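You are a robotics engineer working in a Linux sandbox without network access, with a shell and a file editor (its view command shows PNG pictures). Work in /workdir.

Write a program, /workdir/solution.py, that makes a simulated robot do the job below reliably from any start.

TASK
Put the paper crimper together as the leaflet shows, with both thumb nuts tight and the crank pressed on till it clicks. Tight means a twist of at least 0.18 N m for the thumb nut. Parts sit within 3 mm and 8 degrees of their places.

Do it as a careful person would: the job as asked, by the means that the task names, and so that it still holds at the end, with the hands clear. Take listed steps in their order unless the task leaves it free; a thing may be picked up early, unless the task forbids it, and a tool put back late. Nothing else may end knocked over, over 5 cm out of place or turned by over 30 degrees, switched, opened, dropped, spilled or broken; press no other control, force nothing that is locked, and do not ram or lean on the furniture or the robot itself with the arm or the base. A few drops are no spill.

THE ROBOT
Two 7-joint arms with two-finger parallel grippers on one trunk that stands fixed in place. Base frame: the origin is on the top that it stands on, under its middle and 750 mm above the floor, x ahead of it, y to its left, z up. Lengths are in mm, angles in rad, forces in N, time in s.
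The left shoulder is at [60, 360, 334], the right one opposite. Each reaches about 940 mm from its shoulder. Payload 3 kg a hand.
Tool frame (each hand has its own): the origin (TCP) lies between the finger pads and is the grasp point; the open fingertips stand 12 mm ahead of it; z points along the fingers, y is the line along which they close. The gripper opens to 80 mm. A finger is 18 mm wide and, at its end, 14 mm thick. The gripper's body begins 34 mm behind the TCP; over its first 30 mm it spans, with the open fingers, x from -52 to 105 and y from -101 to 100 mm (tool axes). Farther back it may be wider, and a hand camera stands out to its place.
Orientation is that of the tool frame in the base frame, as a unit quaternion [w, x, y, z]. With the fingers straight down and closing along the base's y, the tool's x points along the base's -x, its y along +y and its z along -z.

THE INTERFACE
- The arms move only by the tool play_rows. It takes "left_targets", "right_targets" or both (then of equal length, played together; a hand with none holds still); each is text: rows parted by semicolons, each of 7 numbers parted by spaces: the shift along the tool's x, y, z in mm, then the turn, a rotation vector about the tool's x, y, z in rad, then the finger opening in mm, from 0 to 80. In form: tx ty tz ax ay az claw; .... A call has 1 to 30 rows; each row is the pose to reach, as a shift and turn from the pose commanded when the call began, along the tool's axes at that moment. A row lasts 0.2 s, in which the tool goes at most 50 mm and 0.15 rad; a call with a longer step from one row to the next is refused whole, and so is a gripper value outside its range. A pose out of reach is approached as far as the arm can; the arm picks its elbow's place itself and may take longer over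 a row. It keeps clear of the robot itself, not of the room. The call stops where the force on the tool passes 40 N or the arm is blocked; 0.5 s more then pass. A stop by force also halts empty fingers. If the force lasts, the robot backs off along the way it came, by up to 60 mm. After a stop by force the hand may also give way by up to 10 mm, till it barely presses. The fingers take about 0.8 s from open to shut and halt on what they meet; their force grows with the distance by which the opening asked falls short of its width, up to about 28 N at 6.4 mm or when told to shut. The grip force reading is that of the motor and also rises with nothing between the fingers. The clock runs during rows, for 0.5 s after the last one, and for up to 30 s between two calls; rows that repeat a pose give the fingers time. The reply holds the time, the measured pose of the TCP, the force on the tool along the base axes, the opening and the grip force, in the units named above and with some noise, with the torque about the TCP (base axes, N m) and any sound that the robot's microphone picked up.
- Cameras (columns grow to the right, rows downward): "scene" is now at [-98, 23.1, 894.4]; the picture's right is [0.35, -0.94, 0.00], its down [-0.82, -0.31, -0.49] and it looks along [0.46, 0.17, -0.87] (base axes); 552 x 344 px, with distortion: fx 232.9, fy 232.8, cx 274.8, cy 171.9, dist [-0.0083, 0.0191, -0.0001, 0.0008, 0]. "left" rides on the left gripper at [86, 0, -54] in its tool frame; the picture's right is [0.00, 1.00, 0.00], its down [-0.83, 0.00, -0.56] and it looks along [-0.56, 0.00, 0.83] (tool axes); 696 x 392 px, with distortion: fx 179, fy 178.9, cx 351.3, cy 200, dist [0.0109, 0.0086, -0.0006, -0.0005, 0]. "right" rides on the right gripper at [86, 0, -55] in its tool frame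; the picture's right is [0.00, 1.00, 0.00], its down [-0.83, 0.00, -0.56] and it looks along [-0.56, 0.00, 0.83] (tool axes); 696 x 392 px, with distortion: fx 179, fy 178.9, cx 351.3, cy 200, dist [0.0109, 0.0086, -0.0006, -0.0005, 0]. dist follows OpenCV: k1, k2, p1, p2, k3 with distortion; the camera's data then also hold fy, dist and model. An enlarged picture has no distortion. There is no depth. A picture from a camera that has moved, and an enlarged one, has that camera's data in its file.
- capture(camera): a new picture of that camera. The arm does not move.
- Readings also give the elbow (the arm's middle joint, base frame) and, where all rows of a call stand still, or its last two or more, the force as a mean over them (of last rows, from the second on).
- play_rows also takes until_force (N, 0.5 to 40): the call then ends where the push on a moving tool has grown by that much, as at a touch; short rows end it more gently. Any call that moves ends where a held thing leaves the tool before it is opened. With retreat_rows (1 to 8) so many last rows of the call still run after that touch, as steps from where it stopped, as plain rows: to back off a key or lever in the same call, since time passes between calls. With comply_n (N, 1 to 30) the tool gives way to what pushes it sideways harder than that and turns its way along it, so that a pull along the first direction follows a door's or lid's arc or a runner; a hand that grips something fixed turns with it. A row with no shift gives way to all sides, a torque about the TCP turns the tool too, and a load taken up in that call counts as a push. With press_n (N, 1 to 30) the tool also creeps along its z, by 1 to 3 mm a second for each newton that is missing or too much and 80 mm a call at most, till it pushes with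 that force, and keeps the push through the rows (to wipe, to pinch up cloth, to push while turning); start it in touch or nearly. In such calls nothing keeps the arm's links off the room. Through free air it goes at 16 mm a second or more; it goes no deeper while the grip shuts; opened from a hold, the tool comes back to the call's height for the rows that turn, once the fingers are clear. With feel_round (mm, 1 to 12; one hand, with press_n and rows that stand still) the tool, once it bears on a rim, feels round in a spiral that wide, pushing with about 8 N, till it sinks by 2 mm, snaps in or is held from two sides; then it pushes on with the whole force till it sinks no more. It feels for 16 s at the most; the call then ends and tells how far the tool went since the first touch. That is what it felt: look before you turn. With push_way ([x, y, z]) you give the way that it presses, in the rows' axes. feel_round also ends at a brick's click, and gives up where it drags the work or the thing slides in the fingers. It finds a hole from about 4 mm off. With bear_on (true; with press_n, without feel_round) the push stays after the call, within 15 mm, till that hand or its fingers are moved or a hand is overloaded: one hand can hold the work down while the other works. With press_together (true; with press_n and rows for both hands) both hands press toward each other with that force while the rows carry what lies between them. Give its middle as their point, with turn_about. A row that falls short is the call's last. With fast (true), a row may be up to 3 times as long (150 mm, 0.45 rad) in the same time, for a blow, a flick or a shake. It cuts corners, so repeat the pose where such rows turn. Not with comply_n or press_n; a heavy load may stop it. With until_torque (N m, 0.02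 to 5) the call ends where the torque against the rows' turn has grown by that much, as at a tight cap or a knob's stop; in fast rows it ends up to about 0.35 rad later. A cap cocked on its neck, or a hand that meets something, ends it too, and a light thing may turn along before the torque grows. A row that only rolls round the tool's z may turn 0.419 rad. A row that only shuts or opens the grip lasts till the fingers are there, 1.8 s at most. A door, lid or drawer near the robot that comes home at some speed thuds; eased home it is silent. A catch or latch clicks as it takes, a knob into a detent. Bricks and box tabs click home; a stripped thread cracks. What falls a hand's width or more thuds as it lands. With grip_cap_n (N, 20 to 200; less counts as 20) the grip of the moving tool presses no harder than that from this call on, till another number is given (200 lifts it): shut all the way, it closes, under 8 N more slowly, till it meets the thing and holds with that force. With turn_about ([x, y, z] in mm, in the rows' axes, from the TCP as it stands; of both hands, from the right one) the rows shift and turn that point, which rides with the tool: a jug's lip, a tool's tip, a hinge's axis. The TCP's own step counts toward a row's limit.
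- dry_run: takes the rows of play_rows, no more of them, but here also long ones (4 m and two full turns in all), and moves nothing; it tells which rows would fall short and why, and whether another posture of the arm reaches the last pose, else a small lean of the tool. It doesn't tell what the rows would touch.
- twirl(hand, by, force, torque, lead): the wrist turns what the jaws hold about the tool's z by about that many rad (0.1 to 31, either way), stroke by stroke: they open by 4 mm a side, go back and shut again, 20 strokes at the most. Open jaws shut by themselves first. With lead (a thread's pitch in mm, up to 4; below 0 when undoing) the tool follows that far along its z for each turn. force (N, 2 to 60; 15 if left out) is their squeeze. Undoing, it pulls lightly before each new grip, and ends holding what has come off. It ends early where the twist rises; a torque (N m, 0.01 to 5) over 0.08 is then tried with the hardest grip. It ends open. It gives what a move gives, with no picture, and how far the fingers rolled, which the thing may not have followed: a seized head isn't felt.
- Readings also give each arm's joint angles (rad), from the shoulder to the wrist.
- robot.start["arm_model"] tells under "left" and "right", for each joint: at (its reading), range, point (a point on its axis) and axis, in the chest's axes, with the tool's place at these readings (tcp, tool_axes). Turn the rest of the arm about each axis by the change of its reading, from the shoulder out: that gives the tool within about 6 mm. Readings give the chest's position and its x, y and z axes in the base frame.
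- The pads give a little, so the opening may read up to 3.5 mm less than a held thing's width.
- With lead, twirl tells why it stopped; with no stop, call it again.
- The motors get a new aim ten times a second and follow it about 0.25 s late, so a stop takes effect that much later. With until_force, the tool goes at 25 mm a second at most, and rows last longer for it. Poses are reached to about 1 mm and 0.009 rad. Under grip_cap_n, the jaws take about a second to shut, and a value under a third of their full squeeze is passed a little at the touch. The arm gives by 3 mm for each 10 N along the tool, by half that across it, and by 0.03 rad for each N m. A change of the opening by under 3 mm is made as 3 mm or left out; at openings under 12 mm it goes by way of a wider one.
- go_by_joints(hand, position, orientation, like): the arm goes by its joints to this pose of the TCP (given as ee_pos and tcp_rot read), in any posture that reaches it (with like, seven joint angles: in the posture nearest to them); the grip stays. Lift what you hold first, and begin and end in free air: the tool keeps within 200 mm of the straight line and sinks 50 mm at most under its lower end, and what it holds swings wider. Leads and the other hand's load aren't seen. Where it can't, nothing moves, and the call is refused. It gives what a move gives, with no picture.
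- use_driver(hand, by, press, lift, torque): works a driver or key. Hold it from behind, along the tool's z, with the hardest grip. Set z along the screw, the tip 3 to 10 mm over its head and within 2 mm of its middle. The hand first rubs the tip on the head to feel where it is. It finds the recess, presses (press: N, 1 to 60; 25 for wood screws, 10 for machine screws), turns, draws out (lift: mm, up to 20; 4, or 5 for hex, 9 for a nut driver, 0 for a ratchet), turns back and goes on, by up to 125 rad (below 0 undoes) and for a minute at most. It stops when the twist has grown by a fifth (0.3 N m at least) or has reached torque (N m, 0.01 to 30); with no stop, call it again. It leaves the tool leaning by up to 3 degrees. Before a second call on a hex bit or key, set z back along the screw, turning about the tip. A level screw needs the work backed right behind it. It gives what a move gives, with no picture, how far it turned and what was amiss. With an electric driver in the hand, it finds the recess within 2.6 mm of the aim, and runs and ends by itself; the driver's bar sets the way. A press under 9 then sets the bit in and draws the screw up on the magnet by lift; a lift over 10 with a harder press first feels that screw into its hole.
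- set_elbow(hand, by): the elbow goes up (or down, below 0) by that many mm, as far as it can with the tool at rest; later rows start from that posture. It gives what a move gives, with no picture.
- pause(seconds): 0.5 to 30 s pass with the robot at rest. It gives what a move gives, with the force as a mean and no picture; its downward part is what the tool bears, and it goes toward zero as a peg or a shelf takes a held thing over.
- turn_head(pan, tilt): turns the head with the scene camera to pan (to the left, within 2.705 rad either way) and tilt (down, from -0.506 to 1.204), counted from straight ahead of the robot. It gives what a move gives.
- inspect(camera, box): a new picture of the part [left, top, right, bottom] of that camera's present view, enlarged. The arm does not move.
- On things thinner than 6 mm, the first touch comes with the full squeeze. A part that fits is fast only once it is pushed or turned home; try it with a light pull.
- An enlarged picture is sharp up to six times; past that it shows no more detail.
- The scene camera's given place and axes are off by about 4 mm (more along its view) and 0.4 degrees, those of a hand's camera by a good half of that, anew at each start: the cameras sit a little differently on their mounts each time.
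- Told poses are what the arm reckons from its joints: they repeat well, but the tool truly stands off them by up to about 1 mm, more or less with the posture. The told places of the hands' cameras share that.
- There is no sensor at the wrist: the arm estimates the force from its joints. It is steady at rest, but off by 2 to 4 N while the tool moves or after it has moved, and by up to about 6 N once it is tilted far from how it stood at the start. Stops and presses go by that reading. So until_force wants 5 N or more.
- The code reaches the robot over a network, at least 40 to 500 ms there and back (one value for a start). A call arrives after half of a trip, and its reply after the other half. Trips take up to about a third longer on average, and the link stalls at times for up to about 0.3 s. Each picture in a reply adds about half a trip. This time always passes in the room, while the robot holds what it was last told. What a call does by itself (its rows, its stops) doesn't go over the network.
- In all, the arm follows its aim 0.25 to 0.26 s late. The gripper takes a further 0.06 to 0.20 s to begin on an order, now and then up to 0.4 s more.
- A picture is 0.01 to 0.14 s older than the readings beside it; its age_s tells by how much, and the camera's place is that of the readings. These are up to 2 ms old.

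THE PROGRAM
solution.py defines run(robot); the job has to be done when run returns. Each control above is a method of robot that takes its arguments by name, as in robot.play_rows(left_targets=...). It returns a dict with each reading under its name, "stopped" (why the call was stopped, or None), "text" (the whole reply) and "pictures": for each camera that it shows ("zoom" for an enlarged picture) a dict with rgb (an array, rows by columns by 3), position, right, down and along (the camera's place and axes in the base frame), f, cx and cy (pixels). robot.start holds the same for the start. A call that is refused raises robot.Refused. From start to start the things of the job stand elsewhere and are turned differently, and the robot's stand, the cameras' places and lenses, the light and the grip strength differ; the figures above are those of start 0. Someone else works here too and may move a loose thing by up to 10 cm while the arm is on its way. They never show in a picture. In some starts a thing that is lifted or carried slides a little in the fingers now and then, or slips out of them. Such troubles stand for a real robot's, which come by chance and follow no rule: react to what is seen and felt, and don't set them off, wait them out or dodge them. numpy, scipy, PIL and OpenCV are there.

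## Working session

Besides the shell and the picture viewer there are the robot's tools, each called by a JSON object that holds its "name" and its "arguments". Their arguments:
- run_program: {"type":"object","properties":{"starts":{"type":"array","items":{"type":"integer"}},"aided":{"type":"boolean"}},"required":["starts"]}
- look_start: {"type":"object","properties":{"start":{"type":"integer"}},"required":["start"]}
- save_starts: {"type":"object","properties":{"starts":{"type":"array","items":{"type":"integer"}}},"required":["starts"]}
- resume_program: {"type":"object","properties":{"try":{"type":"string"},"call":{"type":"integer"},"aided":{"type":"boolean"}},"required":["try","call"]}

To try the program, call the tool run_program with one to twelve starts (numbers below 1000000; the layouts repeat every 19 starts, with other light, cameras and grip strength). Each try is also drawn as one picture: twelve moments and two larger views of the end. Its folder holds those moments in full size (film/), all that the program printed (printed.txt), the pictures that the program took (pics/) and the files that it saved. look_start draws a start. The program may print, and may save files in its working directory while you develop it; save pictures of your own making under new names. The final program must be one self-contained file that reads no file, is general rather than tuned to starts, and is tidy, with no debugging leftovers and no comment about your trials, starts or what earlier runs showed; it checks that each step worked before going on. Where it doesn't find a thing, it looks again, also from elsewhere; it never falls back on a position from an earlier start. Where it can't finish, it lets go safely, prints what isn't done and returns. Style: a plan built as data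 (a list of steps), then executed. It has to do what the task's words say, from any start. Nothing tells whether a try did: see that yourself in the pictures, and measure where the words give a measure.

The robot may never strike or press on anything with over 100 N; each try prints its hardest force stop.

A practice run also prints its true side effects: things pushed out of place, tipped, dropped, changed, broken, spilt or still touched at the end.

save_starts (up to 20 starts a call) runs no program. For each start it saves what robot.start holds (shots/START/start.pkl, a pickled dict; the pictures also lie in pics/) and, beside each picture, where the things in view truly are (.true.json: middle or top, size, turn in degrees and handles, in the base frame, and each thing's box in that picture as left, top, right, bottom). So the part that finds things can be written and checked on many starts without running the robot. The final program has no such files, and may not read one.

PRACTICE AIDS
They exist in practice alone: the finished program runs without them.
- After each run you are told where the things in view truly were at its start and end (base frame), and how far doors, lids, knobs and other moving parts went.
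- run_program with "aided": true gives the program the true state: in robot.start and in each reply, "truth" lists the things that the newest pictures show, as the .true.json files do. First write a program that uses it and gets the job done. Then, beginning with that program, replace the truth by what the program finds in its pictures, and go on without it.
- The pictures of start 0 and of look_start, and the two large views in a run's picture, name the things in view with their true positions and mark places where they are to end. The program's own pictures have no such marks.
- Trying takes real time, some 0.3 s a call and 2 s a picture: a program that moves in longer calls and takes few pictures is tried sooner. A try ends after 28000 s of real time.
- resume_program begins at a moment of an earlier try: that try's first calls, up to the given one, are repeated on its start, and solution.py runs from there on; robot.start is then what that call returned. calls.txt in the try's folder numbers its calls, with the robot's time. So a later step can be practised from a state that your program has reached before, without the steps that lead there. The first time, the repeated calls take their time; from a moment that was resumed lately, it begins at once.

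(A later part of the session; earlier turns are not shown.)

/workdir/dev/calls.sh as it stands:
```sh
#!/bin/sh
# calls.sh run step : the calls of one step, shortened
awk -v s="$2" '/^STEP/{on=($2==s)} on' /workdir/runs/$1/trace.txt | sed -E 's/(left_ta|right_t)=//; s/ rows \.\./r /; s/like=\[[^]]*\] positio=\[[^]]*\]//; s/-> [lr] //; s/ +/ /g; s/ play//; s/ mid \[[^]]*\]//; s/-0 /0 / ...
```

{"name": "run_program", "arguments": {"starts": [0,1,4,5,6,7,10,12,13,15,16,17], "aided": true}}

```text
start 0: the program ran to its end; ended at 847 s after 590 calls; force stops 0; side effects: none; picture: runs/037_start0/film.png
truly, at the start (base frame, mm): crimper base middle [254.0, 84.0, 38.0], turned -89.0 degrees; drive roller middle [179.0, 261.0, 38.0], turned -5.0 degrees; spacer sleeve middle [224.0, -71.0, 26.0], turned -101.0 degrees; spacer sleeve middle [212.0, -29.0, 26.0], turned 135.0 degrees; bridge plate middle [310.0, 295.0, 22.0], turned -90.0 degrees; thumb nut middle [281.0, -192.0, 13.0], turned 120.0 degrees; thumb nut middle [332.0, -41.0, 13.0], turned 94.0 degrees; crank middle [275.0, -92.0, 15.0], turned -111.0 degrees; glue nozzle middle [480.0, -345.0, 169.0], turned to 120.0 degrees (shut 0.0, open 120.0); orange middle [647.0, -526.0, 106.0], turned -41.0 degrees; glue bottle collar middle [480.0, -345.0, 150.0], turned -128.0 degrees; orange middle [674.0, -591.0, 164.0], turned -90.0 degrees; one-petal cone middle [710.0, -370.0, 6.0], its own corners [[694.0, -359.0, 13.0], [692.0, -381.0, 11.0], [726.0, -372.0, 2.0], [727.0, -369.0, 2.0]], 84% lying open; narrow two-petal cone middle [710.0, -310.0, 7.0], its own corners [[684.0, -315.0, 15.0], [684.0, -317.0, 9.0], [709.0, -336.0, 11.0], [723.0, -296.0, 4.0]], 100% lying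 open; narrow three-petal cone middle [600.0, -310.0, 27.0], its own corners [[574.0, -282.0, 2.0], [588.0, -348.0, 2.0], [625.0, -338.0, 2.0], [630.0, -283.0, 1.0]], 67% lying open; wide three-petal cone middle [600.0, -410.0, 18.0], its own corners [[564.0, -376.0, 16.0], [572.0, -450.0, 9.0], [591.0, -449.0, 30.0], [625.0, -404.0, 3.0]], 52% lying open
truly, at the end (base frame, mm): crimper base middle [253.0, 82.0, 38.0], turned -90.0 degrees; idler roller middle [253.0, 104.0, 41.0], turned 167.0 degrees; drive roller middle [253.0, 61.0, 49.0], turned 28.0 degrees; spacer sleeve middle [253.0, 18.0, 35.0], turned -55.0 degrees; bridge plate middle [253.0, 83.0, 59.0], turned -90.0 degrees; thumb nut middle [253.0, 18.0, 70.0], turned 82.0 degrees; thumb nut middle [253.0, 146.0, 70.0], turned 107.0 degrees; crank middle [256.0, 45.0, 90.0], turned -78.0 degrees; art brush middle [-60.0, -590.0, 5.0], turned -90.0 degrees
truly, parts that move: glue nozzle turns from 0 (shut) to 120 (open) degrees: 120 at the start, 120 to 120 on the way, 120 at the end
calibrate the right camera: the right camera could not be calibrated
second thumb nut on its post: the base is not where it was
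crank pressed till it clicks: the base is not where it was
The paper crimper is put together.
end at 846.7

start 1: the program ran to its end; ended at 1145 s after 663 calls; force stops 1, the hardest at 40 N; side effects: none; picture: runs/037_start1/film.png
truly, at the start (base frame, mm): crimper base middle [311.0, 44.0, 38.0], turned -84.0 degrees; idler roller middle [265.0, 329.0, 30.0], turned 91.0 degrees; drive roller middle [269.0, 218.0, 38.0], turned -41.0 degrees; spacer sleeve middle [368.0, -73.0, 26.0], turned -91.0 degrees; spacer sleeve middle [330.0, -198.0, 26.0], turned 19.0 degrees; bridge plate middle [360.0, 245.0, 22.0], turned -90.0 degrees; thumb nut middle [248.0, -182.0, 13.0], turned 157.0 degrees; thumb nut middle [350.0, -256.0, 8.0], turned -166.0 degrees; crank middle [282.0, -246.0, 13.0], turned -113.0 degrees; glue nozzle middle [530.0, -395.0, 169.0], turned to 120.0 degrees (shut 0.0, open 120.0); glue bottle collar middle [530.0, -395.0, 150.0], turned -128.0 degrees; glue bottle middle [530.0, -395.0, 78.0], turned -128.0 degrees; narrow three-petal cone middle [650.0, -360.0, 27.0], its own corners [[624.0, -332.0, 2.0], [638.0, -398.0, 2.0], [675.0, -388.0, 2.0], [680.0, -333.0, 1.0]], 67% lying open; flattened three-petal cone middle [650.0, -260.0, 12.0], its own corners [[642.0, -239.0, 1.0], [615.0, -288.0, 0.0], [701.0, -304.0, 5.0], [647.0, -238.0, 3.0]], 64% lying open; wide three-petal cone middle [650.0, -460.0, 18.0], its own corners [[614.0, -426.0, 16.0], [622.0, -500.0, 9.0], [641.0, -499.0, 30.0], [675.0, -454.0, 3.0]], 52% lying open; crimper leaflet middle [546.0, 21.0, 133.0], turned -96.0 degrees
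truly, at the end (base frame, mm): crimper base middle [311.0, 45.0, 38.0], turned -86.0 degrees; idler roller middle [310.0, 66.0, 41.0], turned 168.0 degrees; drive roller middle [313.0, 24.0, 49.0], turned -123.0 degrees; bridge plate middle [311.0, 45.0, 59.0], turned -87.0 degrees; thumb nut middle [315.0, -19.0, 70.0], turned 141.0 degrees; thumb nut middle [307.0, 109.0, 70.0], turned -143.0 degrees; crank middle [318.0, 8.0, 90.0], turned -73.0 degrees
truly, parts that move: glue nozzle turns from 0 (shut) to 120 (open) degrees: 120 at the start, 120 to 120 on the way, 120 at the end
first sleeve on its post: the base is not where it was
first thumb nut on its post: the base is not where it was
crank on the drive shaft: the left arm was stopped on its way
The paper crimper is put together.
end at 1145.0

start 4: the program ran to its end; ended at 926 s after 624 calls; force stops 0; side effects: none; picture: runs/037_start4/film.png
truly, at the start (base frame, mm): crimper base middle [304.0, 32.0, 38.0], turned -92.0 degrees; idler roller middle [230.0, 265.0, 30.0], turned 146.0 degrees; drive roller middle [251.0, 166.0, 38.0], turned -84.0 degrees; spacer sleeve middle [336.0, -244.0, 26.0], turned 3.0 degrees; spacer sleeve middle [355.0, -99.0, 26.0], turned -11.0 degrees; bridge plate middle [360.0, 245.0, 22.0], turned -90.0 degrees; thumb nut middle [216.0, -157.0, 13.0], turned 156.0 degrees; thumb nut middle [276.0, -250.0, 13.0], turned -19.0 degrees; crank middle [406.0, -224.0, 12.0], turned 45.0 degrees; glue nozzle middle [530.0, -395.0, 169.0], turned to 120.0 degrees (shut 0.0, open 120.0); glue bottle collar middle [530.0, -395.0, 150.0], turned -128.0 degrees; crimper leaflet middle [539.0, 44.0, 133.0], turned -93.0 degrees; glue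 bottle middle [530.0, -395.0, 78.0], turned -128.0 degrees; narrow three-petal cone middle [650.0, -360.0, 27.0], its own corners [[624.0, -332.0, 2.0], [638.0, -398.0, 2.0], [675.0, -388.0, 2.0], [680.0, -333.0, 1.0]], 67% lying open; flattened three-petal cone middle [650.0, -260.0, 12.0], its own corners [[642.0, -239.0, 1.0], [615.0, -288.0, 0.0], [701.0, -304.0, 5.0], [647.0, -239.0, 3.0]], 64% lying open; wide three-petal cone middle [650.0, -460.0, 18.0], its own corners [[614.0, -426.0, 16.0], [622.0, -500.0, 9.0], [641.0, -500.0, 30.0], [675.0, -454.0, 3.0]], 52% lying open
truly, at the end (base frame, mm): crimper base middle [304.0, 33.0, 38.0], turned -93.0 degrees; idler roller middle [304.0, 54.0, 41.0], turned 39.0 degrees; drive roller middle [303.0, 12.0, 49.0], turned 49.0 degrees; spacer sleeve middle [301.0, -31.0, 35.0], turned 93.0 degrees; bridge plate middle [304.0, 33.0, 59.0], turned -93.0 degrees; thumb nut middle [301.0, -31.0, 70.0], turned 127.0 degrees; thumb nut middle [307.0, 97.0, 70.0], turned 21.0 degrees; crank middle [306.0, -5.0, 90.0], turned -81.0 degrees
truly, parts that move: glue nozzle turns from 0 (shut) to 120 (open) degrees: 120 at the start, 120 to 120 on the way, 120 at the end; sixty second key slides from 0 (shut) to 2 (open) mm: -0 at the start, -0 to -0 on the way, -0 at the end; thirty second key slides from 0 (shut) to 2 (open) mm: -0 at the start, -0 to -0 on the way, -0 at the end
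drive roller on the pink pin: the base is not where it was
bridge over the posts and shafts: the base is not where it was
second thumb nut tight: the base is not where it was
The paper crimper is put together.
end at 925.5

start 5: the program ran to its end; ended at 1111 s after 599 calls; force stops 0; side effects: none; picture: runs/037_start5/film.png
truly, at the start (base frame, mm): crimper base middle [265.0, -10.0, 38.0], turned -90.0 degrees; idler roller middle [180.0, 236.0, 30.0], turned 5.0 degrees; drive roller middle [236.0, 173.0, 38.0], turned 2.0 degrees; spacer sleeve middle [218.0, -219.0, 26.0], turned 167.0 degrees; spacer sleeve middle [327.0, -136.0, 26.0], turned -105.0 degrees; bridge plate middle [302.0, 185.0, 22.0], turned -89.0 degrees; thumb nut middle [271.0, -236.0, 13.0], turned 161.0 degrees; thumb nut middle [180.0, -301.0, 13.0], turned 112.0 degrees; crank middle [164.0, -128.0, 11.0], turned 47.0 degrees; glue nozzle middle [480.0, -445.0, 169.0], turned to 120.0 degrees (shut 0.0, open 120.0); glue bottle collar middle [480.0, -445.0, 150.0], turned -128.0 degrees; glue bottle middle [480.0, -445.0, 78.0], turned -128.0 degrees; crimper leaflet middle [497.0, 6.0, 133.0], turned -93.0 degrees; narrow three-petal cone middle [600.0, -410.0, 27.0], its own corners [[574.0, -382.0, 2.0], [588.0, -448.0, 2.0], [625.0, -438.0, 2.0], [630.0, -383.0, 1.0]], 67% lying open; orange middle [647.0, -626.0, 106.0], turned -41.0 degrees; wide three-petal cone middle [600.0, -510.0, 18.0], its own corners [[564.0, -476.0, 16.0], [572.0, -550.0, 9.0], [591.0, -549.0, 30.0], [625.0, -504.0, 3.0]], 52% lying open
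truly, at the end (base frame, mm): crimper base middle [265.0, -9.0, 38.0], turned -91.0 degrees; idler roller middle [265.0, 13.0, 41.0], turned -101.0 degrees; drive roller middle [265.0, -30.0, 49.0], turned 13.0 degrees; bridge plate middle [266.0, -8.0, 59.0], turned -91.0 degrees; thumb nut middle [266.0, 55.0, 70.0], turned 95.0 degrees; thumb nut middle [264.0, -73.0, 70.0], turned 63.0 degrees; crank middle [269.0, -46.0, 90.0], turned -78.0 degrees; art brush middle [-60.0, -690.0, 5.0], turned -90.0 degrees
truly, parts that move: glue nozzle turns from 0 (shut) to 120 (open) degrees: 120 at the start, 120 to 120 on the way, 120 at the end; glue gun trigger slides from 0 (shut) to 12 (open) mm: -0 at the start, -0 to -0 on the way, -0 at the end
bridge over the posts and shafts: the base is not where it was
second thumb nut tight: the base is not where it was
crank on the drive shaft: the fingers met something on their way
The paper crimper is put together.
end at 1110.9

start 6: the program ran to its end; ended at 927 s after 595 calls; force stops 0; side effects: none; picture: runs/037_start6/film.png
truly, at the start (base frame, mm): crimper base middle [264.0, 91.0, 38.0], turned -84.0 degrees; idler roller middle [237.0, 371.0, 30.0], turned -48.0 degrees; drive roller middle [239.0, 275.0, 38.0], turned -22.0 degrees; spacer sleeve middle [255.0, -30.0, 26.0], turned -95.0 degrees; spacer sleeve middle [315.0, -32.0, 26.0], turned -72.0 degrees; bridge plate middle [310.0, 295.0, 22.0], turned -90.0 degrees; thumb nut middle [274.0, -81.0, 13.0], turned -54.0 degrees; thumb nut middle [329.0, -165.0, 13.0], turned 23.0 degrees; crank middle [259.0, -168.0, 15.0], turned 42.0 degrees; crimper leaflet middle [489.0, 166.0, 133.0], turned -90.0 degrees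; glue nozzle middle [480.0, -345.0, 169.0], turned to 120.0 degrees (shut 0.0, open 120.0); glue bottle collar middle [480.0, -345.0, 150.0], turned -128.0 degrees; flattened three-petal cone middle [600.0, -210.0, 12.0], its own corners [[592.0, -189.0, 1.0], [565.0, -238.0, 0.0], [651.0, -254.0, 5.0], [597.0, -188.0, 3.0]], 64% lying open; wide two-petal cone middle [710.0, -230.0, 11.0], its own corners [[680.0, -223.0, 23.0], [700.0, -257.0, 1.0], [711.0, -264.0, 15.0], [728.0, -215.0, 4.0]], 48% lying open; narrow three-petal cone middle [600.0, -310.0, 27.0], its own corners [[574.0, -282.0, 2.0], [588.0, -348.0, 2.0], [625.0, -338.0, 2.0], [630.0, -283.0, 1.0]], 67% lying open; glue bottle middle [480.0, -345.0, 78.0], turned -128.0 degrees
truly, at the end (base frame, mm): crimper base middle [265.0, 90.0, 38.0], turned -84.0 degrees; idler roller middle [263.0, 112.0, 41.0], turned -61.0 degrees; drive roller middle [267.0, 70.0, 49.0], turned 136.0 degrees; spacer sleeve middle [271.0, 27.0, 35.0], turned -63.0 degrees; bridge plate middle [265.0, 91.0, 59.0], turned -84.0 degrees; thumb nut middle [257.0, 154.0, 70.0], turned -63.0 degrees; thumb nut middle [272.0, 27.0, 70.0], turned -34.0 degrees; crank middle [273.0, 54.0, 90.0], turned -71.0 degrees; art brush middle [-60.0, -590.0, 5.0], turned -90.0 degrees
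truly, parts that move: glue nozzle turns from 0 (shut) to 120 (open) degrees: 120 at the start, 120 to 120 on the way, 120 at the end
drive roller on the pink pin: the base is not where it was
crank on the drive shaft: the base is not where it was
crank pressed till it clicks: the base is not where it was
The paper crimper is put together.
end at 926.5

start 7: the program ran to its end; ended at 1204 s after 741 calls; force stops 0; side effects: none; picture: runs/037_start7/film.png
truly, at the start (base frame, mm): crimper base middle [304.0, 35.0, 38.0], turned -91.0 degrees; idler roller middle [241.0, 324.0, 30.0], turned -54.0 degrees; drive roller middle [300.0, 205.0, 38.0], turned -18.0 degrees; spacer sleeve middle [230.0, -248.0, 26.0], turned 65.0 degrees; spacer sleeve middle [239.0, -187.0, 26.0], turned 26.0 degrees; bridge plate middle [360.0, 245.0, 22.0], turned -90.0 degrees; thumb nut middle [385.0, -124.0, 13.0], turned 171.0 degrees; thumb nut middle [277.0, -131.0, 13.0], turned 4.0 degrees; crank middle [383.0, -235.0, 14.0], turned -46.0 degrees; glue nozzle middle [530.0, -395.0, 169.0], turned to 120.0 degrees (shut 0.0, open 120.0); glue bottle collar middle [530.0, -395.0, 150.0], turned -128.0 degrees; glue bottle middle [530.0, -395.0, 78.0], turned -128.0 degrees; crimper leaflet middle [542.0, 88.0, 133.0], turned -94.0 degrees; narrow three-petal cone middle [650.0, -360.0, 27.0], its own corners [[624.0, -332.0, 2.0], [638.0, -398.0, 2.0], [675.0, -388.0, 2.0], [680.0, -333.0, 1.0]], 67% lying open; wide three-petal cone middle [650.0, -460.0, 18.0], its own corners [[614.0, -426.0, 16.0], [622.0, -500.0, 9.0], [641.0, -500.0, 30.0], [675.0, -454.0, 3.0]], 52% lying open; orange middle [696.0, -576.0, 106.0], turned -41.0 degrees
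truly, at the end (base frame, mm): crimper base middle [303.0, 35.0, 38.0], turned -93.0 degrees; idler roller middle [304.0, 56.0, 41.0], turned 140.0 degrees; drive roller middle [302.0, 13.0, 49.0], turned 77.0 degrees; spacer sleeve middle [301.0, -29.0, 35.0], turned 51.0 degrees; bridge plate middle [304.0, 35.0, 59.0], turned -93.0 degrees; thumb nut middle [300.0, -29.0, 70.0], turned -61.0 degrees; thumb nut middle [306.0, 98.0, 70.0], turned 38.0 degrees; crank middle [305.0, -3.0, 90.0], turned -79.0 degrees
truly, parts that move: glue nozzle turns from 0 (shut) to 120 (open) degrees: 120 at the start, 120 to 120 on the way, 120 at the end
bridge over the posts and shafts: the base is not where it was
bridge over the posts and shafts: the fingers met something on their way
second thumb nut on its post: the base is not where it was
crank on the drive shaft: the crank is not seen on the base
crank pressed till it clicks: the base is not where it was
The paper crimper is put together.
end at 1204.0

start 10: the program ran to its end; ended at 342 s after 243 calls; force stops 0; side effects: crimp bridge is still touched; picture: runs/037_start10/film.png
truly, at the start (base frame, mm): crimper base middle [269.0, 99.0, 38.0], turned -88.0 degrees; idler roller middle [230.0, 324.0, 30.0], turned -44.0 degrees; drive roller middle [172.0, 248.0, 38.0], turned -171.0 degrees; spacer sleeve middle [264.0, -81.0, 26.0], turned 134.0 degrees; spacer sleeve middle [363.0, -149.0, 26.0], turned -129.0 degrees; bridge plate middle [307.0, 317.0, 22.0], turned -87.0 degrees; thumb nut middle [262.0, -180.0, 13.0], turned -73.0 degrees; thumb nut middle [168.0, -195.0, 13.0], turned 57.0 degrees; crank middle [255.0, -132.0, 15.0], turned 12.0 degrees; glue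 nozzle middle [480.0, -345.0, 169.0], turned to 120.0 degrees (shut 0.0, open 120.0); glue bottle collar middle [480.0, -345.0, 150.0], turned -128.0 degrees; crimper leaflet middle [493.0, 98.0, 133.0], turned -92.0 degrees; glue bottle middle [480.0, -345.0, 78.0], turned -128.0 degrees; narrow three-petal cone middle [600.0, -310.0, 27.0], its own corners [[574.0, -282.0, 2.0], [588.0, -348.0, 2.0], [625.0, -338.0, 2.0], [630.0, -283.0, 1.0]], 67% lying open; flattened three-petal cone middle [600.0, -210.0, 12.0], its own corners [[592.0, -189.0, 1.0], [565.0, -238.0, 0.0], [651.0, -254.0, 5.0], [597.0, -189.0, 3.0]], 64% lying open; wide two-petal cone middle [710.0, -230.0, 11.0], its own corners [[680.0, -223.0, 23.0], [700.0, -257.0, 1.0], [711.0, -264.0, 15.0], [728.0, -215.0, 4.0]], 48% lying open
truly, at the end (base frame, mm): crimper base middle [269.0, 99.0, 38.0], turned -88.0 degrees; idler roller middle [268.0, 120.0, 41.0], turned -62.0 degrees; drive roller middle [270.0, 78.0, 49.0], turned 131.0 degrees; spacer sleeve middle [267.0, 163.0, 36.0], turned -31.0 degrees; spacer sleeve middle [271.0, 35.0, 36.0], turned -113.0 degrees; bridge plate middle [250.0, 119.0, 104.0], turned -85.0 degrees; thumb nut middle [262.0, -180.0, 13.0], turned -73.0 degrees; thumb nut middle [168.0, -195.0, 13.0], turned 57.0 degrees; crank middle [255.0, -132.0, 15.0], turned 12.0 degrees; roller board middle [262.0, 315.0, 11.0], turned -87.0 degrees; crimper leaflet middle [493.0, 98.0, 133.0], turned -92.0 degrees; fittings board middle [265.0, -115.0, 12.0], turned -90.0 degrees; paper calyx middle [239.0, 501.0, 17.0], its own corners [[217.0, 522.0, 0.0], [212.0, 487.0, 0.0], [244.0, 472.0, 0.0], [252.0, 528.0, 0.0]], 100% lying open
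truly, parts that move: glue nozzle turns from 0 (shut) to 120 (open) degrees: 120 at the start, 120 to 120 on the way, 120 at the end
first sleeve on its post: the base is not where it was
bridge over the posts and shafts: the base is not where it was
e, action, arguments)
  File "solution.py", line 1938, in persist
    self.clear_hands()
    ~~~~~~~~~~~~~~~~^^
  File "solution.py", line 1926, in clear_hands
    self.set_aside(arm)
    ~~~~~~~~~~~~~~^^^^^
  File "solution.py", line 1714, in set_aside
    way = self.most_promising(room, paths, opening, thing.kind, rests, x)
  File "solution.py", line 1671, in most_promising
    crowding = room.crowding(np.array([carry(T, SHAPES[kind].middle) for T in places]))
  File "solution.py", line 1020, in crowding
    return (wanted - cdist(points[:, :2], every[:, :2])).max(1)
                           ~~~~~~^^^^^^^
IndexError: too many indices for array: array is 1-dimensional, but 2 were indexed

end at 341.6

start 12: the program ran to its end; ended at 1116 s after 636 calls; force stops 0; side effects: none; picture: runs/037_start12/film.png
truly, at the start (base frame, mm): crimper base middle [315.0, 40.0, 38.0], turned -90.0 degrees; idler roller middle [224.0, 298.0, 30.0], turned 171.0 degrees; drive roller middle [248.0, 166.0, 38.0], turned -104.0 degrees; spacer sleeve middle [241.0, -81.0, 26.0], turned 136.0 degrees; spacer sleeve middle [360.0, -208.0, 26.0], turned -93.0 degrees; bridge plate middle [360.0, 245.0, 22.0], turned -90.0 degrees; thumb nut middle [209.0, -155.0, 11.0], turned 98.0 degrees; thumb nut middle [362.0, -83.0, 13.0], turned -116.0 degrees; crank middle [361.0, -247.0, 14.0], turned 169.0 degrees; glue nozzle middle [530.0, -395.0, 169.0], turned to 120.0 degrees (shut 0.0, open 120.0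); glue bottle collar middle [530.0, -395.0, 150.0], turned -128.0 degrees; glue bottle middle [530.0, -395.0, 78.0], turned -128.0 degrees; narrow three-petal cone middle [650.0, -360.0, 27.0], its own corners [[624.0, -332.0, 2.0], [638.0, -398.0, 2.0], [675.0, -388.0, 2.0], [680.0, -333.0, 1.0]], 67% lying open; crimper leaflet middle [548.0, 75.0, 133.0], turned -85.0 degrees; flattened three-petal cone middle [650.0, -260.0, 12.0], its own corners [[642.0, -239.0, 1.0], [615.0, -288.0, 0.0], [701.0, -304.0, 5.0], [647.0, -239.0, 3.0]], 64% lying open; wide three-petal cone middle [650.0, -460.0, 18.0], its own corners [[614.0, -426.0, 16.0], [622.0, -500.0, 9.0], [641.0, -500.0, 30.0], [675.0, -454.0, 3.0]], 52% lying open
truly, at the end (base frame, mm): crimper base middle [314.0, 40.0, 38.0], turned -90.0 degrees; idler roller middle [314.0, 61.0, 41.0], turned 146.0 degrees; drive roller middle [313.0, 19.0, 49.0], turned -54.0 degrees; spacer sleeve middle [313.0, -24.0, 35.0], turned -60.0 degrees; bridge plate middle [313.0, 40.0, 59.0], turned -90.0 degrees; thumb nut middle [314.0, 104.0, 70.0], turned 51.0 degrees; thumb nut middle [313.0, -24.0, 70.0], turned -145.0 degrees; crank middle [317.0, 2.0, 90.0], turned -78.0 degrees
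truly, parts that move: glue nozzle turns from 0 (shut) to 120 (open) degrees: 120 at the start, 120 to 120 on the way, 120 at the end
idler roller on the white pin: the idler roller is no longer in the hand
idler roller on the white pin: the fingers did not close on the idler roller
bridge over the posts and shafts: the base is not where it was
first thumb nut tight: the base is not where it was
crank pressed till it clicks: the base is not where it was
The paper crimper is put together.
end at 1115.8

start 13: the program ran to its end; ended at 360 s after 243 calls; force stops 0; side effects: crimp bridge is still touched; picture: runs/037_start13/film.png
truly, at the start (base frame, mm): crimper base middle [265.0, -10.0, 38.0], turned -90.0 degrees; idler roller middle [197.0, 277.0, 30.0], turned 21.0 degrees; drive roller middle [234.0, 117.0, 38.0], turned 87.0 degrees; spacer sleeve middle [187.0, -136.0, 26.0], turned 8.0 degrees; spacer sleeve middle [355.0, -100.0, 8.0], turned 4.0 degrees; bridge plate middle [310.0, 195.0, 22.0], turned -90.0 degrees; thumb nut middle [290.0, -140.0, 13.0], turned -166.0 degrees; thumb nut middle [278.0, -299.0, 13.0], turned 168.0 degrees; crank middle [213.0, -314.0, 11.0], turned 150.0 degrees; glue nozzle middle [480.0, -445.0, 169.0], turned to 120.0 degrees (shut 0.0, open 120.0); glue bottle collar middle [480.0, -445.0, 150.0], turned -128.0 degrees; glue bottle middle [480.0, -445.0, 78.0], turned -128.0 degrees; crimper leaflet middle [498.0, -15.0, 133.0], turned -91.0 degrees; narrow three-petal cone middle [600.0, -410.0, 27.0], its own corners [[574.0, -382.0, 2.0], [588.0, -448.0, 2.0], [625.0, -438.0, 2.0], [630.0, -383.0, 1.0]], 67% lying open; flattened three-petal cone middle [600.0, -310.0, 12.0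], its own corners [[592.0, -289.0, 1.0], [565.0, -338.0, 0.0], [651.0, -354.0, 5.0], [597.0, -288.0, 3.0]], 64% lying open; wide three-petal cone middle [600.0, -510.0, 18.0], its own corners [[564.0, -476.0, 16.0], [572.0, -550.0, 9.0], [591.0, -549.0, 30.0], [625.0, -504.0, 3.0]], 52% lying open
truly, at the end (base frame, mm): crimper base middle [265.0, -10.0, 38.0], turned -90.0 degrees; idler roller middle [265.0, 11.0, 41.0], turned 39.0 degrees; drive roller middle [265.0, -31.0, 49.0], turned 25.0 degrees; spacer sleeve middle [265.0, 54.0, 36.0], turned 9.0 degrees; spacer sleeve middle [265.0, -74.0, 36.0], turned 66.0 degrees; bridge plate middle [241.0, -53.0, 105.0], turned -108.0 degrees; thumb nut middle [291.0, -141.0, 13.0], turned -166.0 degrees; thumb nut middle [278.0, -299.0, 13.0], turned 168.0 degrees; crank middle [214.0, -314.0, 11.0], turned 150.0 degrees; fittings board middle [265.0, -215.0, 12.0], turned -90.0 degrees; crimper leaflet middle [498.0, -15.0, 133.0], turned -91.0 degrees; roller board middle [265.0, 195.0, 11.0], turned -90.0 degrees
truly, parts that move: glue nozzle turns from 0 (shut) to 120 (open) degrees: 120 at the start, 120 to 120 on the way, 120 at the end; thirty second key slides from 0 (shut) to 2 (open) mm: -0 at the start, -0 to -0 on the way, -0 at the end; sixty second key slides from 0 (shut) to 2 (open) mm: -0 at the start, -0 to -0 on the way, -0 at the end; glue gun trigger slides from 0 (shut) to 12 (open) mm: -0 at the start, -0 to -0 on the way, -0 at the end
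calibrate the right camera: the right camera could not be calibrated
bridge over the posts and shafts: the base is not where it was
bridge over the posts and shafts: attempt to get argmin of an empty sequence
bridge over the posts and shafts: attempt to get argmin of an empty sequence
bridge over the posts and shafts: attempt to get argmin of an empty sequence
bridge over the posts and shafts: attempt to get argmin of an empty sequence
bridge over the posts and shafts: attempt to get argmin of an empty sequence
bridge over the posts and shafts: attempt to get argmin of an empty sequence
bridge over the posts and shafts: attempt to get argmin of an empty sequence
hands clear: attempt to get argmin of an empty sequence
Not done: bridge over the posts and shafts; first thumb nut on its post; first thumb nut tight; second thumb nut on its post; second thumb nut tight; crank on the drive shaft; crank pressed till it clicks; crank turned as in the leaflet; hands clear
end at 359.4

start 15: the program ran to its end; ended at 1014 s after 672 calls; force stops 0; side effects: none; picture: runs/037_start15/film.png
truly, at the start (base frame, mm): crimper base middle [302.0, 38.0, 38.0], turned -88.0 degrees; idler roller middle [256.0, 345.0, 28.0], turned 21.0 degrees; drive roller middle [219.0, 219.0, 38.0], turned -135.0 degrees; spacer sleeve middle [222.0, -245.0, 26.0], turned -170.0 degrees; spacer sleeve middle [195.0, -141.0, 8.0], turned -85.0 degrees; bridge plate middle [360.0, 245.0, 22.0], turned -90.0 degrees; thumb nut middle [413.0, -222.0, 13.0], turned 44.0 degrees; thumb nut middle [339.0, -170.0, 13.0], turned -4.0 degrees; crank middle [318.0, -247.0, 13.0], turned 87.0 degrees; glue nozzle middle [530.0, -395.0, 169.0], turned to 120.0 degrees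 (shut 0.0, open 120.0); glue bottle collar middle [530.0, -395.0, 150.0], turned -128.0 degrees; crimper leaflet middle [540.0, 125.0, 133.0], turned -92.0 degrees; glue bottle middle [530.0, -395.0, 78.0], turned -128.0 degrees; narrow three-petal cone middle [650.0, -360.0, 27.0], its own corners [[624.0, -332.0, 2.0], [638.0, -398.0, 2.0], [675.0, -388.0, 2.0], [680.0, -333.0, 1.0]], 67% lying open; wide three-petal cone middle [650.0, -460.0, 18.0], its own corners [[614.0, -426.0, 16.0], [622.0, -500.0, 9.0], [641.0, -499.0, 30.0], [675.0, -454.0, 3.0]], 52% lying open; flattened three-petal cone middle [650.0, -260.0, 12.0], its own corners [[642.0, -239.0, 1.0], [615.0, -288.0, 0.0], [701.0, -304.0, 5.0], [647.0, -238.0, 3.0]], 64% lying open
truly, at the end (base frame, mm): crimper base middle [302.0, 38.0, 38.0], turned -91.0 degrees; idler roller middle [302.0, 59.0, 41.0], turned -111.0 degrees; drive roller middle [302.0, 16.0, 49.0], turned 178.0 degrees; bridge plate middle [302.0, 38.0, 59.0], turned -91.0 degrees; thumb nut middle [303.0, 102.0, 70.0], turned 41.0 degrees; thumb nut middle [301.0, -26.0, 70.0], turned -53.0 degrees; crank middle [306.0, 0.0, 90.0], turned -78.0 degrees
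truly, parts that move: glue nozzle turns from 0 (shut) to 120 (open) degrees: 120 at the start, 120 to 120 on the way, 120 at the end; sixty second key slides from 0 (shut) to 2 (open) mm: -0 at the start, -0 to -0 on the way, -0 at the end; thirty second key slides from 0 (shut) to 2 (open) mm: -0 at the start, -0 to -0 on the way, -0 at the end
idler roller on the white pin: the base is not where it was
idler roller on the white pin: the idler roller is not where it was seen
drive roller on the pink pin: the base is not where it was
crank pressed till it clicks: the base is not where it was
The paper crimper is put together.
end at 1013.8

start 16: the program ran to its end; ended at 884 s after 600 calls; force stops 0; side effects: none; picture: runs/037_start16/film.png
truly, at the start (base frame, mm): crimper base middle [309.0, 96.0, 38.0], turned 84.0 degrees; idler roller middle [229.0, 381.0, 30.0], turned -24.0 degrees; drive roller middle [374.0, 359.0, 36.0], turned 163.0 degrees; spacer sleeve middle [263.0, -41.0, 26.0], turned 122.0 degrees; spacer sleeve middle [348.0, -151.0, 26.0], turned -163.0 degrees; bridge plate middle [310.0, 295.0, 22.0], turned -90.0 degrees; thumb nut middle [321.0, -204.0, 10.0], turned -54.0 degrees; thumb nut middle [273.0, -204.0, 10.0], turned 61.0 degrees; crank middle [287.0, -95.0, 15.0], turned 123.0 degrees; crimper leaflet middle [491.0, 100.0, 133.0], turned -92.0 degrees; glue nozzle middle [480.0, -345.0, 169.0], turned to 120.0 degrees (shut 0.0, open 120.0); glue bottle collar middle [480.0, -345.0, 150.0], turned -128.0 degrees; flattened three-petal cone middle [600.0, -210.0, 12.0], its own corners [[592.0, -189.0, 1.0], [565.0, -238.0, 0.0], [651.0, -254.0, 5.0], [597.0, -189.0, 3.0]], 64% lying open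; narrow three-petal cone middle [600.0, -310.0, 27.0], its own corners [[574.0, -282.0, 2.0], [588.0, -348.0, 2.0], [625.0, -338.0, 2.0], [630.0, -283.0, 1.0]], 67% lying open; wide two-petal cone middle [710.0, -230.0, 11.0], its own corners [[680.0, -223.0, 23.0], [700.0, -257.0, 1.0], [711.0, -264.0, 15.0], [728.0, -215.0, 4.0]], 48% lying open; glue bottle middle [480.0, -345.0, 78.0], turned -128.0 degrees
truly, at the end (base frame, mm): crimper base middle [308.0, 97.0, 38.0], turned 84.0 degrees; idler roller middle [305.0, 76.0, 41.0], turned -48.0 degrees; drive roller middle [310.0, 117.0, 49.0], turned -5.0 degrees; spacer sleeve middle [315.0, 160.0, 35.0], turned -133.0 degrees; bridge plate middle [308.0, 97.0, 59.0], turned -97.0 degrees; thumb nut middle [315.0, 160.0, 70.0], turned 165.0 degrees; thumb nut middle [301.0, 33.0, 70.0], turned 105.0 degrees; crank middle [308.0, 134.0, 90.0], turned 96.0 degrees; art brush middle [-60.0, -590.0, 5.0], turned -90.0 degrees
truly, parts that move: glue nozzle turns from 0 (shut) to 120 (open) degrees: 120 at the start, 120 to 120 on the way, 120 at the end
calibrate the right camera: the right camera could not be calibrated
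idler roller on the white pin: the base is not where it was
bridge over the posts and shafts: the base is not where it was
The paper crimper is put together.
end at 884.3

start 17: the program ran to its end; ended at 883 s after 594 calls; force stops 0; side effects: none; picture: runs/037_start17/film.png
truly, at the start (base frame, mm): crimper base middle [307.0, 94.0, 38.0], turned -87.0 degrees; idler roller middle [201.0, 370.0, 28.0], turned 18.0 degrees; drive roller middle [286.0, 295.0, 38.0], turned -113.0 degrees; spacer sleeve middle [251.0, -188.0, 26.0], turned 141.0 degrees; spacer sleeve middle [358.0, -146.0, 26.0], turned 38.0 degrees; bridge plate middle [360.0, 295.0, 22.0], turned -90.0 degrees; thumb nut middle [244.0, -107.0, 13.0], turned -93.0 degrees; thumb nut middle [393.0, -213.0, 10.0], turned -146.0 degrees; crank middle [322.0, -216.0, 11.0], turned 69.0 degrees; glue nozzle middle [530.0, -345.0, 169.0], turned to 120.0 degrees (shut 0.0, open 120.0); glue bottle collar middle [530.0, -345.0, 150.0], turned -128.0 degrees; crimper leaflet middle [549.0, 71.0, 133.0], turned -89.0 degrees; glue bottle middle [530.0, -345.0, 78.0], turned -128.0 degrees; narrow three-petal cone middle [650.0, -310.0, 27.0], its own corners [[624.0, -282.0, 2.0], [638.0, -348.0, 2.0], [675.0, -338.0, 2.0], [680.0, -283.0, 1.0]], 67% lying open; flattened three-petal cone middle [650.0, -210.0, 12.0], its own corners [[642.0, -189.0, 1.0], [615.0, -238.0, 0.0], [701.0, -254.0, 5.0], [647.0, -189.0, 3.0]], 64% lying open; wide three-petal cone middle [650.0, -410.0, 18.0], its own corners [[614.0, -376.0, 16.0], [622.0, -450.0, 9.0], [641.0, -450.0, 30.0], [675.0, -404.0, 3.0]], 52% lying open
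truly, at the end (base frame, mm): crimper base middle [306.0, 93.0, 38.0], turned -88.0 degrees; idler roller middle [305.0, 114.0, 41.0], turned -112.0 degrees; drive roller middle [307.0, 72.0, 49.0], turned -127.0 degrees; spacer sleeve middle [308.0, 29.0, 35.0], turned 40.0 degrees; bridge plate middle [306.0, 94.0, 59.0], turned 91.0 degrees; thumb nut middle [304.0, 157.0, 70.0], turned -108.0 degrees; thumb nut middle [308.0, 29.0, 70.0], turned 80.0 degrees; crank middle [311.0, 56.0, 90.0], turned -75.0 degrees
truly, parts that move: glue nozzle turns from 0 (shut) to 120 (open) degrees: 120 at the start, 120 to 120 on the way, 120 at the end
bridge over the posts and shafts: the base is not where it was
first thumb nut tight: the base is not where it was
crank on the drive shaft: the base is not where it was
The paper crimper is put together.
end at 883.2
```

```bash
cd /workdir && sh dev/calls.sh 037_start1 12 230 | head -40; echo; sh dev/calls.sh 037_start5 12 200 | head -24
```

```text
STEP 12 crank on the drive shaft call 542 t 924.5
 CHAOS base belief [42.96 31.03 0. ] -18.462818974981616
 GRASP crank ('left', 'grip', [17], 'w', 18, 'cant', 0, 'cost 5.2', 'direct', True, '[ 303.1 -238.93 23.88]', '[-0.01 0.27 -0.96]') 2.0s
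 543 t929 2r 0 0 0 0 0 0 70 [314.0, -20.0, 114.4] F [0.0, 1.8, 0.8] Tz -0.14 w 69.9 
 544 t931 go_b [282.1, -247.6, 112.2] F [-1.8, 0.3, 0.6] Tz 0.06 w 69.9 
 545 t933 3r 0 0 0 0 0 1.22 70 [282.6, -247.3, 112.0] F [-1.1, -0.9, 0.0] Tz 0.02 w 69.9 
 547 t935 3r 0 0 0 0 0 -1.22 70 [282.5, -246.9, 112.0] F [-0.7, -0.9, 1.3] Tz -0.11 w 69.9 
 LOCATE o064_crank True [ 310.72 -239.42 15.26] lean 83.3 yaw -113.0 moved [-0.37 1.12 0.88] sup 0.66 TRUE [282.0, -246.0, 13.0] yaw -113.0 tilt 83 0.0s
 GRASP crank ('left', 'grip', [17], 'w', 18, 'cant', 0, 'cost 5.2', 'direct', True, '[ 302.73 -237.93 24.48]', '[-0.01 0.28 -0.96]') 2.1s
 549 t939 2r 0 0 0 0 0 0 25 [282.4, -247.2, 112.1] F [-0.6, -1.1, 1.6] Tz -0.14 w 25.2 
 550 t940 go_b [303.8, -264.3, 114.7] F [-0.5, 0.0, 1.2] Tz -0.06 w 25.2 
 STILL True crank [-0.22 0.15 0.01] across 0.3 sup 0.67
 552 dry_run 
 553 t942 1r 0 0 40 0 0 0 25 [303.2, -254.0, 77.6] F [-1.6, 0.9, 1.5] Tz -0.23 w 25.2 
 554 t946 13r 0 0 55.2 0 0 0 25 until_f=10 [302.6, -237.6, 24.1] F [-1.8, 1.3, 0.7] Tz 0.04 w 25.2 
 555 t947 2r 0 0 0 0 0 0 0 [302.7, -237.7, 24.4] F [-1.5, 1.5, 0.8] Tz 0.01 w 16.8 
 556 t949 3r 2.33 5.17 -19.18 0 0 0 0 [302.3, -237.7, 43.9] F [0.1, 1.6, -0.2] Tz -0.02 w 16.8 
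 557 t950 4r 9.1 20.21 -75.04 0 0 0 0 [303.0, -237.2, 122.4] F [-0.8, 0.3, 0.4] Tz -0.04 w 16.8 
 558 t956 go_b [305.7, 46.1, 232.6] F [-0.5, -1.3, -2.0] Tz -0.42 w 16.8 
 559 t958 go_b [338.9, 58.1, 114.8] F [-0.5, -1.6, -0.9] Tz -0.35 w 16.8 ['stopped (left hand): the force on the tool passed its limit at 40 N (the readings are from after the stop); the commanded pose is now the measured one']
 SETBACK the left arm was stopped on its way
 560 t959 2r 36.61 0.04 -0.15 0 0 0 0 [338.9, 58.0, 151.2] F [-2.1, 0.2, -2.1] Tz -0.53 w 16.8 
 561 t964 go_b [220.4, 59.2, 122.7] F [-0.2, 0.4, 1.0] Tz -0.03 w 16.8 
 562 t966 5r -8.63 -19.19 71.99 0 0 0 0 [219.9, 58.7, 47.3] F [-2.3, 0.3, 1.7] Tz -0.14 w 16.8 
 563 t969 13r -2.98 -6.45 24.96 0 0 0 0 until_f=10 [220.9, 59.7, 21.5] F [-1.3, -0.8, 1.9] Tz -0.09 w 16.8 
 564 t970 2r 0 0 0 0 0 0 25.8 [220.8, 59.8, 21.5] F [-1.2, -0.8, 1.8] Tz -0.08 w 25.8 
 565 t972 3r 0 0 -25 0 0 0 25.8 [220.7, 52.8, 45.6] F [-1.9, -0.4, 0.7] Tz -0.15 w 25.8 
 566 t973 3r 8.58 19.16 -71.8 0 0 0 25.8 [220.9, 53.0, 120.5] F [-1.8, 0.3, 1.1] Tz -0.28 w 25.8 
 567 t978 go_b [290.4, 650.7, 419.7] F [-0.8, -1.0, 0.3] Tz -0.2 w 25.8 
 568 t981 go_b [-275.4, 585.4, 369.3] F [-1.7, 1.2, 0.1] Tz -0.24 w 25.8 
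 569 t982 turn pan=0.0 tilt=1.15 [-275.1, 585.6, 369.4] F [-2.0, 1.6, -0.1] Tz -0.24 w 25.8 
 570 capture 
 STOCK o065_survey missing []
 base [311.77 43.66 -0.66] lean 0.1 yaw -86.3 TRUE [311.0, 45.0, 38.0] yaw -86.0 tilt 0
 leaflet [452.98 30.26 1.74] lean 63.0 yaw -95.4 
 fittings board [ 302.83 -156.86 -0.07] lean 0.2 yaw -89.0 
 roller board [313.66 242.48 0.04] lean 0.3 yaw -89.9 
 crank [228.97 58.79 11.81] lean 94.4 yaw -111.7 TRUE [200.0, 54.0, 9.0] yaw -113.0 tilt 90
 idler roller [310.44 64.92 16.3 ] lean 0.1 yaw 42.0 TRUE [309.0, 66.0, 41.0] yaw 119.0 tilt 0
 drive roller [313.17 22.4 16.01] lean 0.1 yaw -22.3 TRUE [312.0, 24.0, 49.0] yaw -73.0 tilt 0

STEP 12 crank on the drive shaft call 491 t 909.4
 CHAOS base belief [-27.33 57.15 0. ] 13.529973367971522
 GRASP crank ('left', 'grip', [22], 'w', 16, 'cant', 0, 'cost 1.7', 'direct', True, '[ 189.83 -124.21 21.19]', '[-0.46 0.24 -0.86]') 0.2s
 492 t912 2r 0 0 0 0 0 0 70 [264.9, -72.5, 112.4] F [2.1, -0.2, -1.2] Tz 0.04 w 70.2 
 493 t917 go_b [163.9, -127.8, 108.5] F [0.3, 1.4, -0.6] Tz -0.04 w 70.2 
 494 t919 3r 0 0 0 0 0 -1.22 70 [163.1, -127.7, 109.1] F [-0.2, 1.3, -0.3] Tz 0.05 w 70.2 
 496 t921 3r 0 0 0 0 0 1.23 70 [163.9, -127.8, 108.7] F [-2.0, 0.6, -0.5] Tz -0.07 w 70.2 
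 LOCATE o059_crank True [ 134.57 -125.43 8.46] lean 77.7 yaw 47.5 moved [-0.2 -0.3 3.06] sup 0.66 TRUE [164.0, -128.0, 11.0] yaw 47.0 tilt 76 0.4s
 GRASP crank ('left', 'grip', [22], 'w', 16, 'cant', 0, 'cost 1.6', 'direct', True, '[ 190.25 -125.18 21.12]', '[-0.49 0.26 -0.83]') 0.2s
 498 t924 2r 0 0 0 0 0 0 23 [163.8, -127.8, 108.6] F [-2.2, 0.2, -0.7] Tz -0.1 w 22.6 
 499 t929 go_b [236.9, -150.0, 99.4] F [1.6, -1.2, 0.0] Tz -0.02 w 22.6 
 STILL True crank [-0.63 0.49 0.01] across 0.8 sup 0.73
 501 dry_run 
 502 t932 1r 0 0 40 0 0 0 23 [216.9, -139.1, 66.4] F [0.8, -0.7, -0.6] Tz 0.04 w 22.6 
 503 t934 13r 0 0 55 0 0 0 23 until_f=10 [210.9, -136.4, 56.0] F [-0.5, -1.1, 0.6] Tz -0.04 w 22.6 ["stopped in row 5 (left hand): the force on the tool changed by as much as was asked; the commanded 
 SETBACK the fingers met something on their way
 504 t935 3r 0 0 -25 0 0 0 23 [223.6, -142.7, 77.0] F [-0.2, -1.1, -0.8] Tz 0.05 w 22.6 
 505 t936 2r 22.55 -7.18 -35.57 0 0 0 23 [223.5, -142.6, 119.9] F [-0.3, -1.1, -1.1] Tz -0.12 w 22.6 
 506 t940 go_b [428.4, 395.0, 419.7] F [0.5, -0.3, -0.9] Tz 0.01 w 22.6 
 507 t942 go_b [289.1, 650.6, 418.7] F [1.2, 0.0, -1.0] Tz 0.04 w 22.6 
 508 t946 go_b [-275.5, 584.8, 369.1] F [2.0, 2.8, -0.2] Tz -0.24 w 22.6 
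 509 t947 turn pan=0.0 tilt=1.15 [-275.2, 585.1, 369.1] F [2.0, 2.7, -0.2] Tz -0.23 w 22.6 
 510 capture 
 STOCK o060_survey missing []
```

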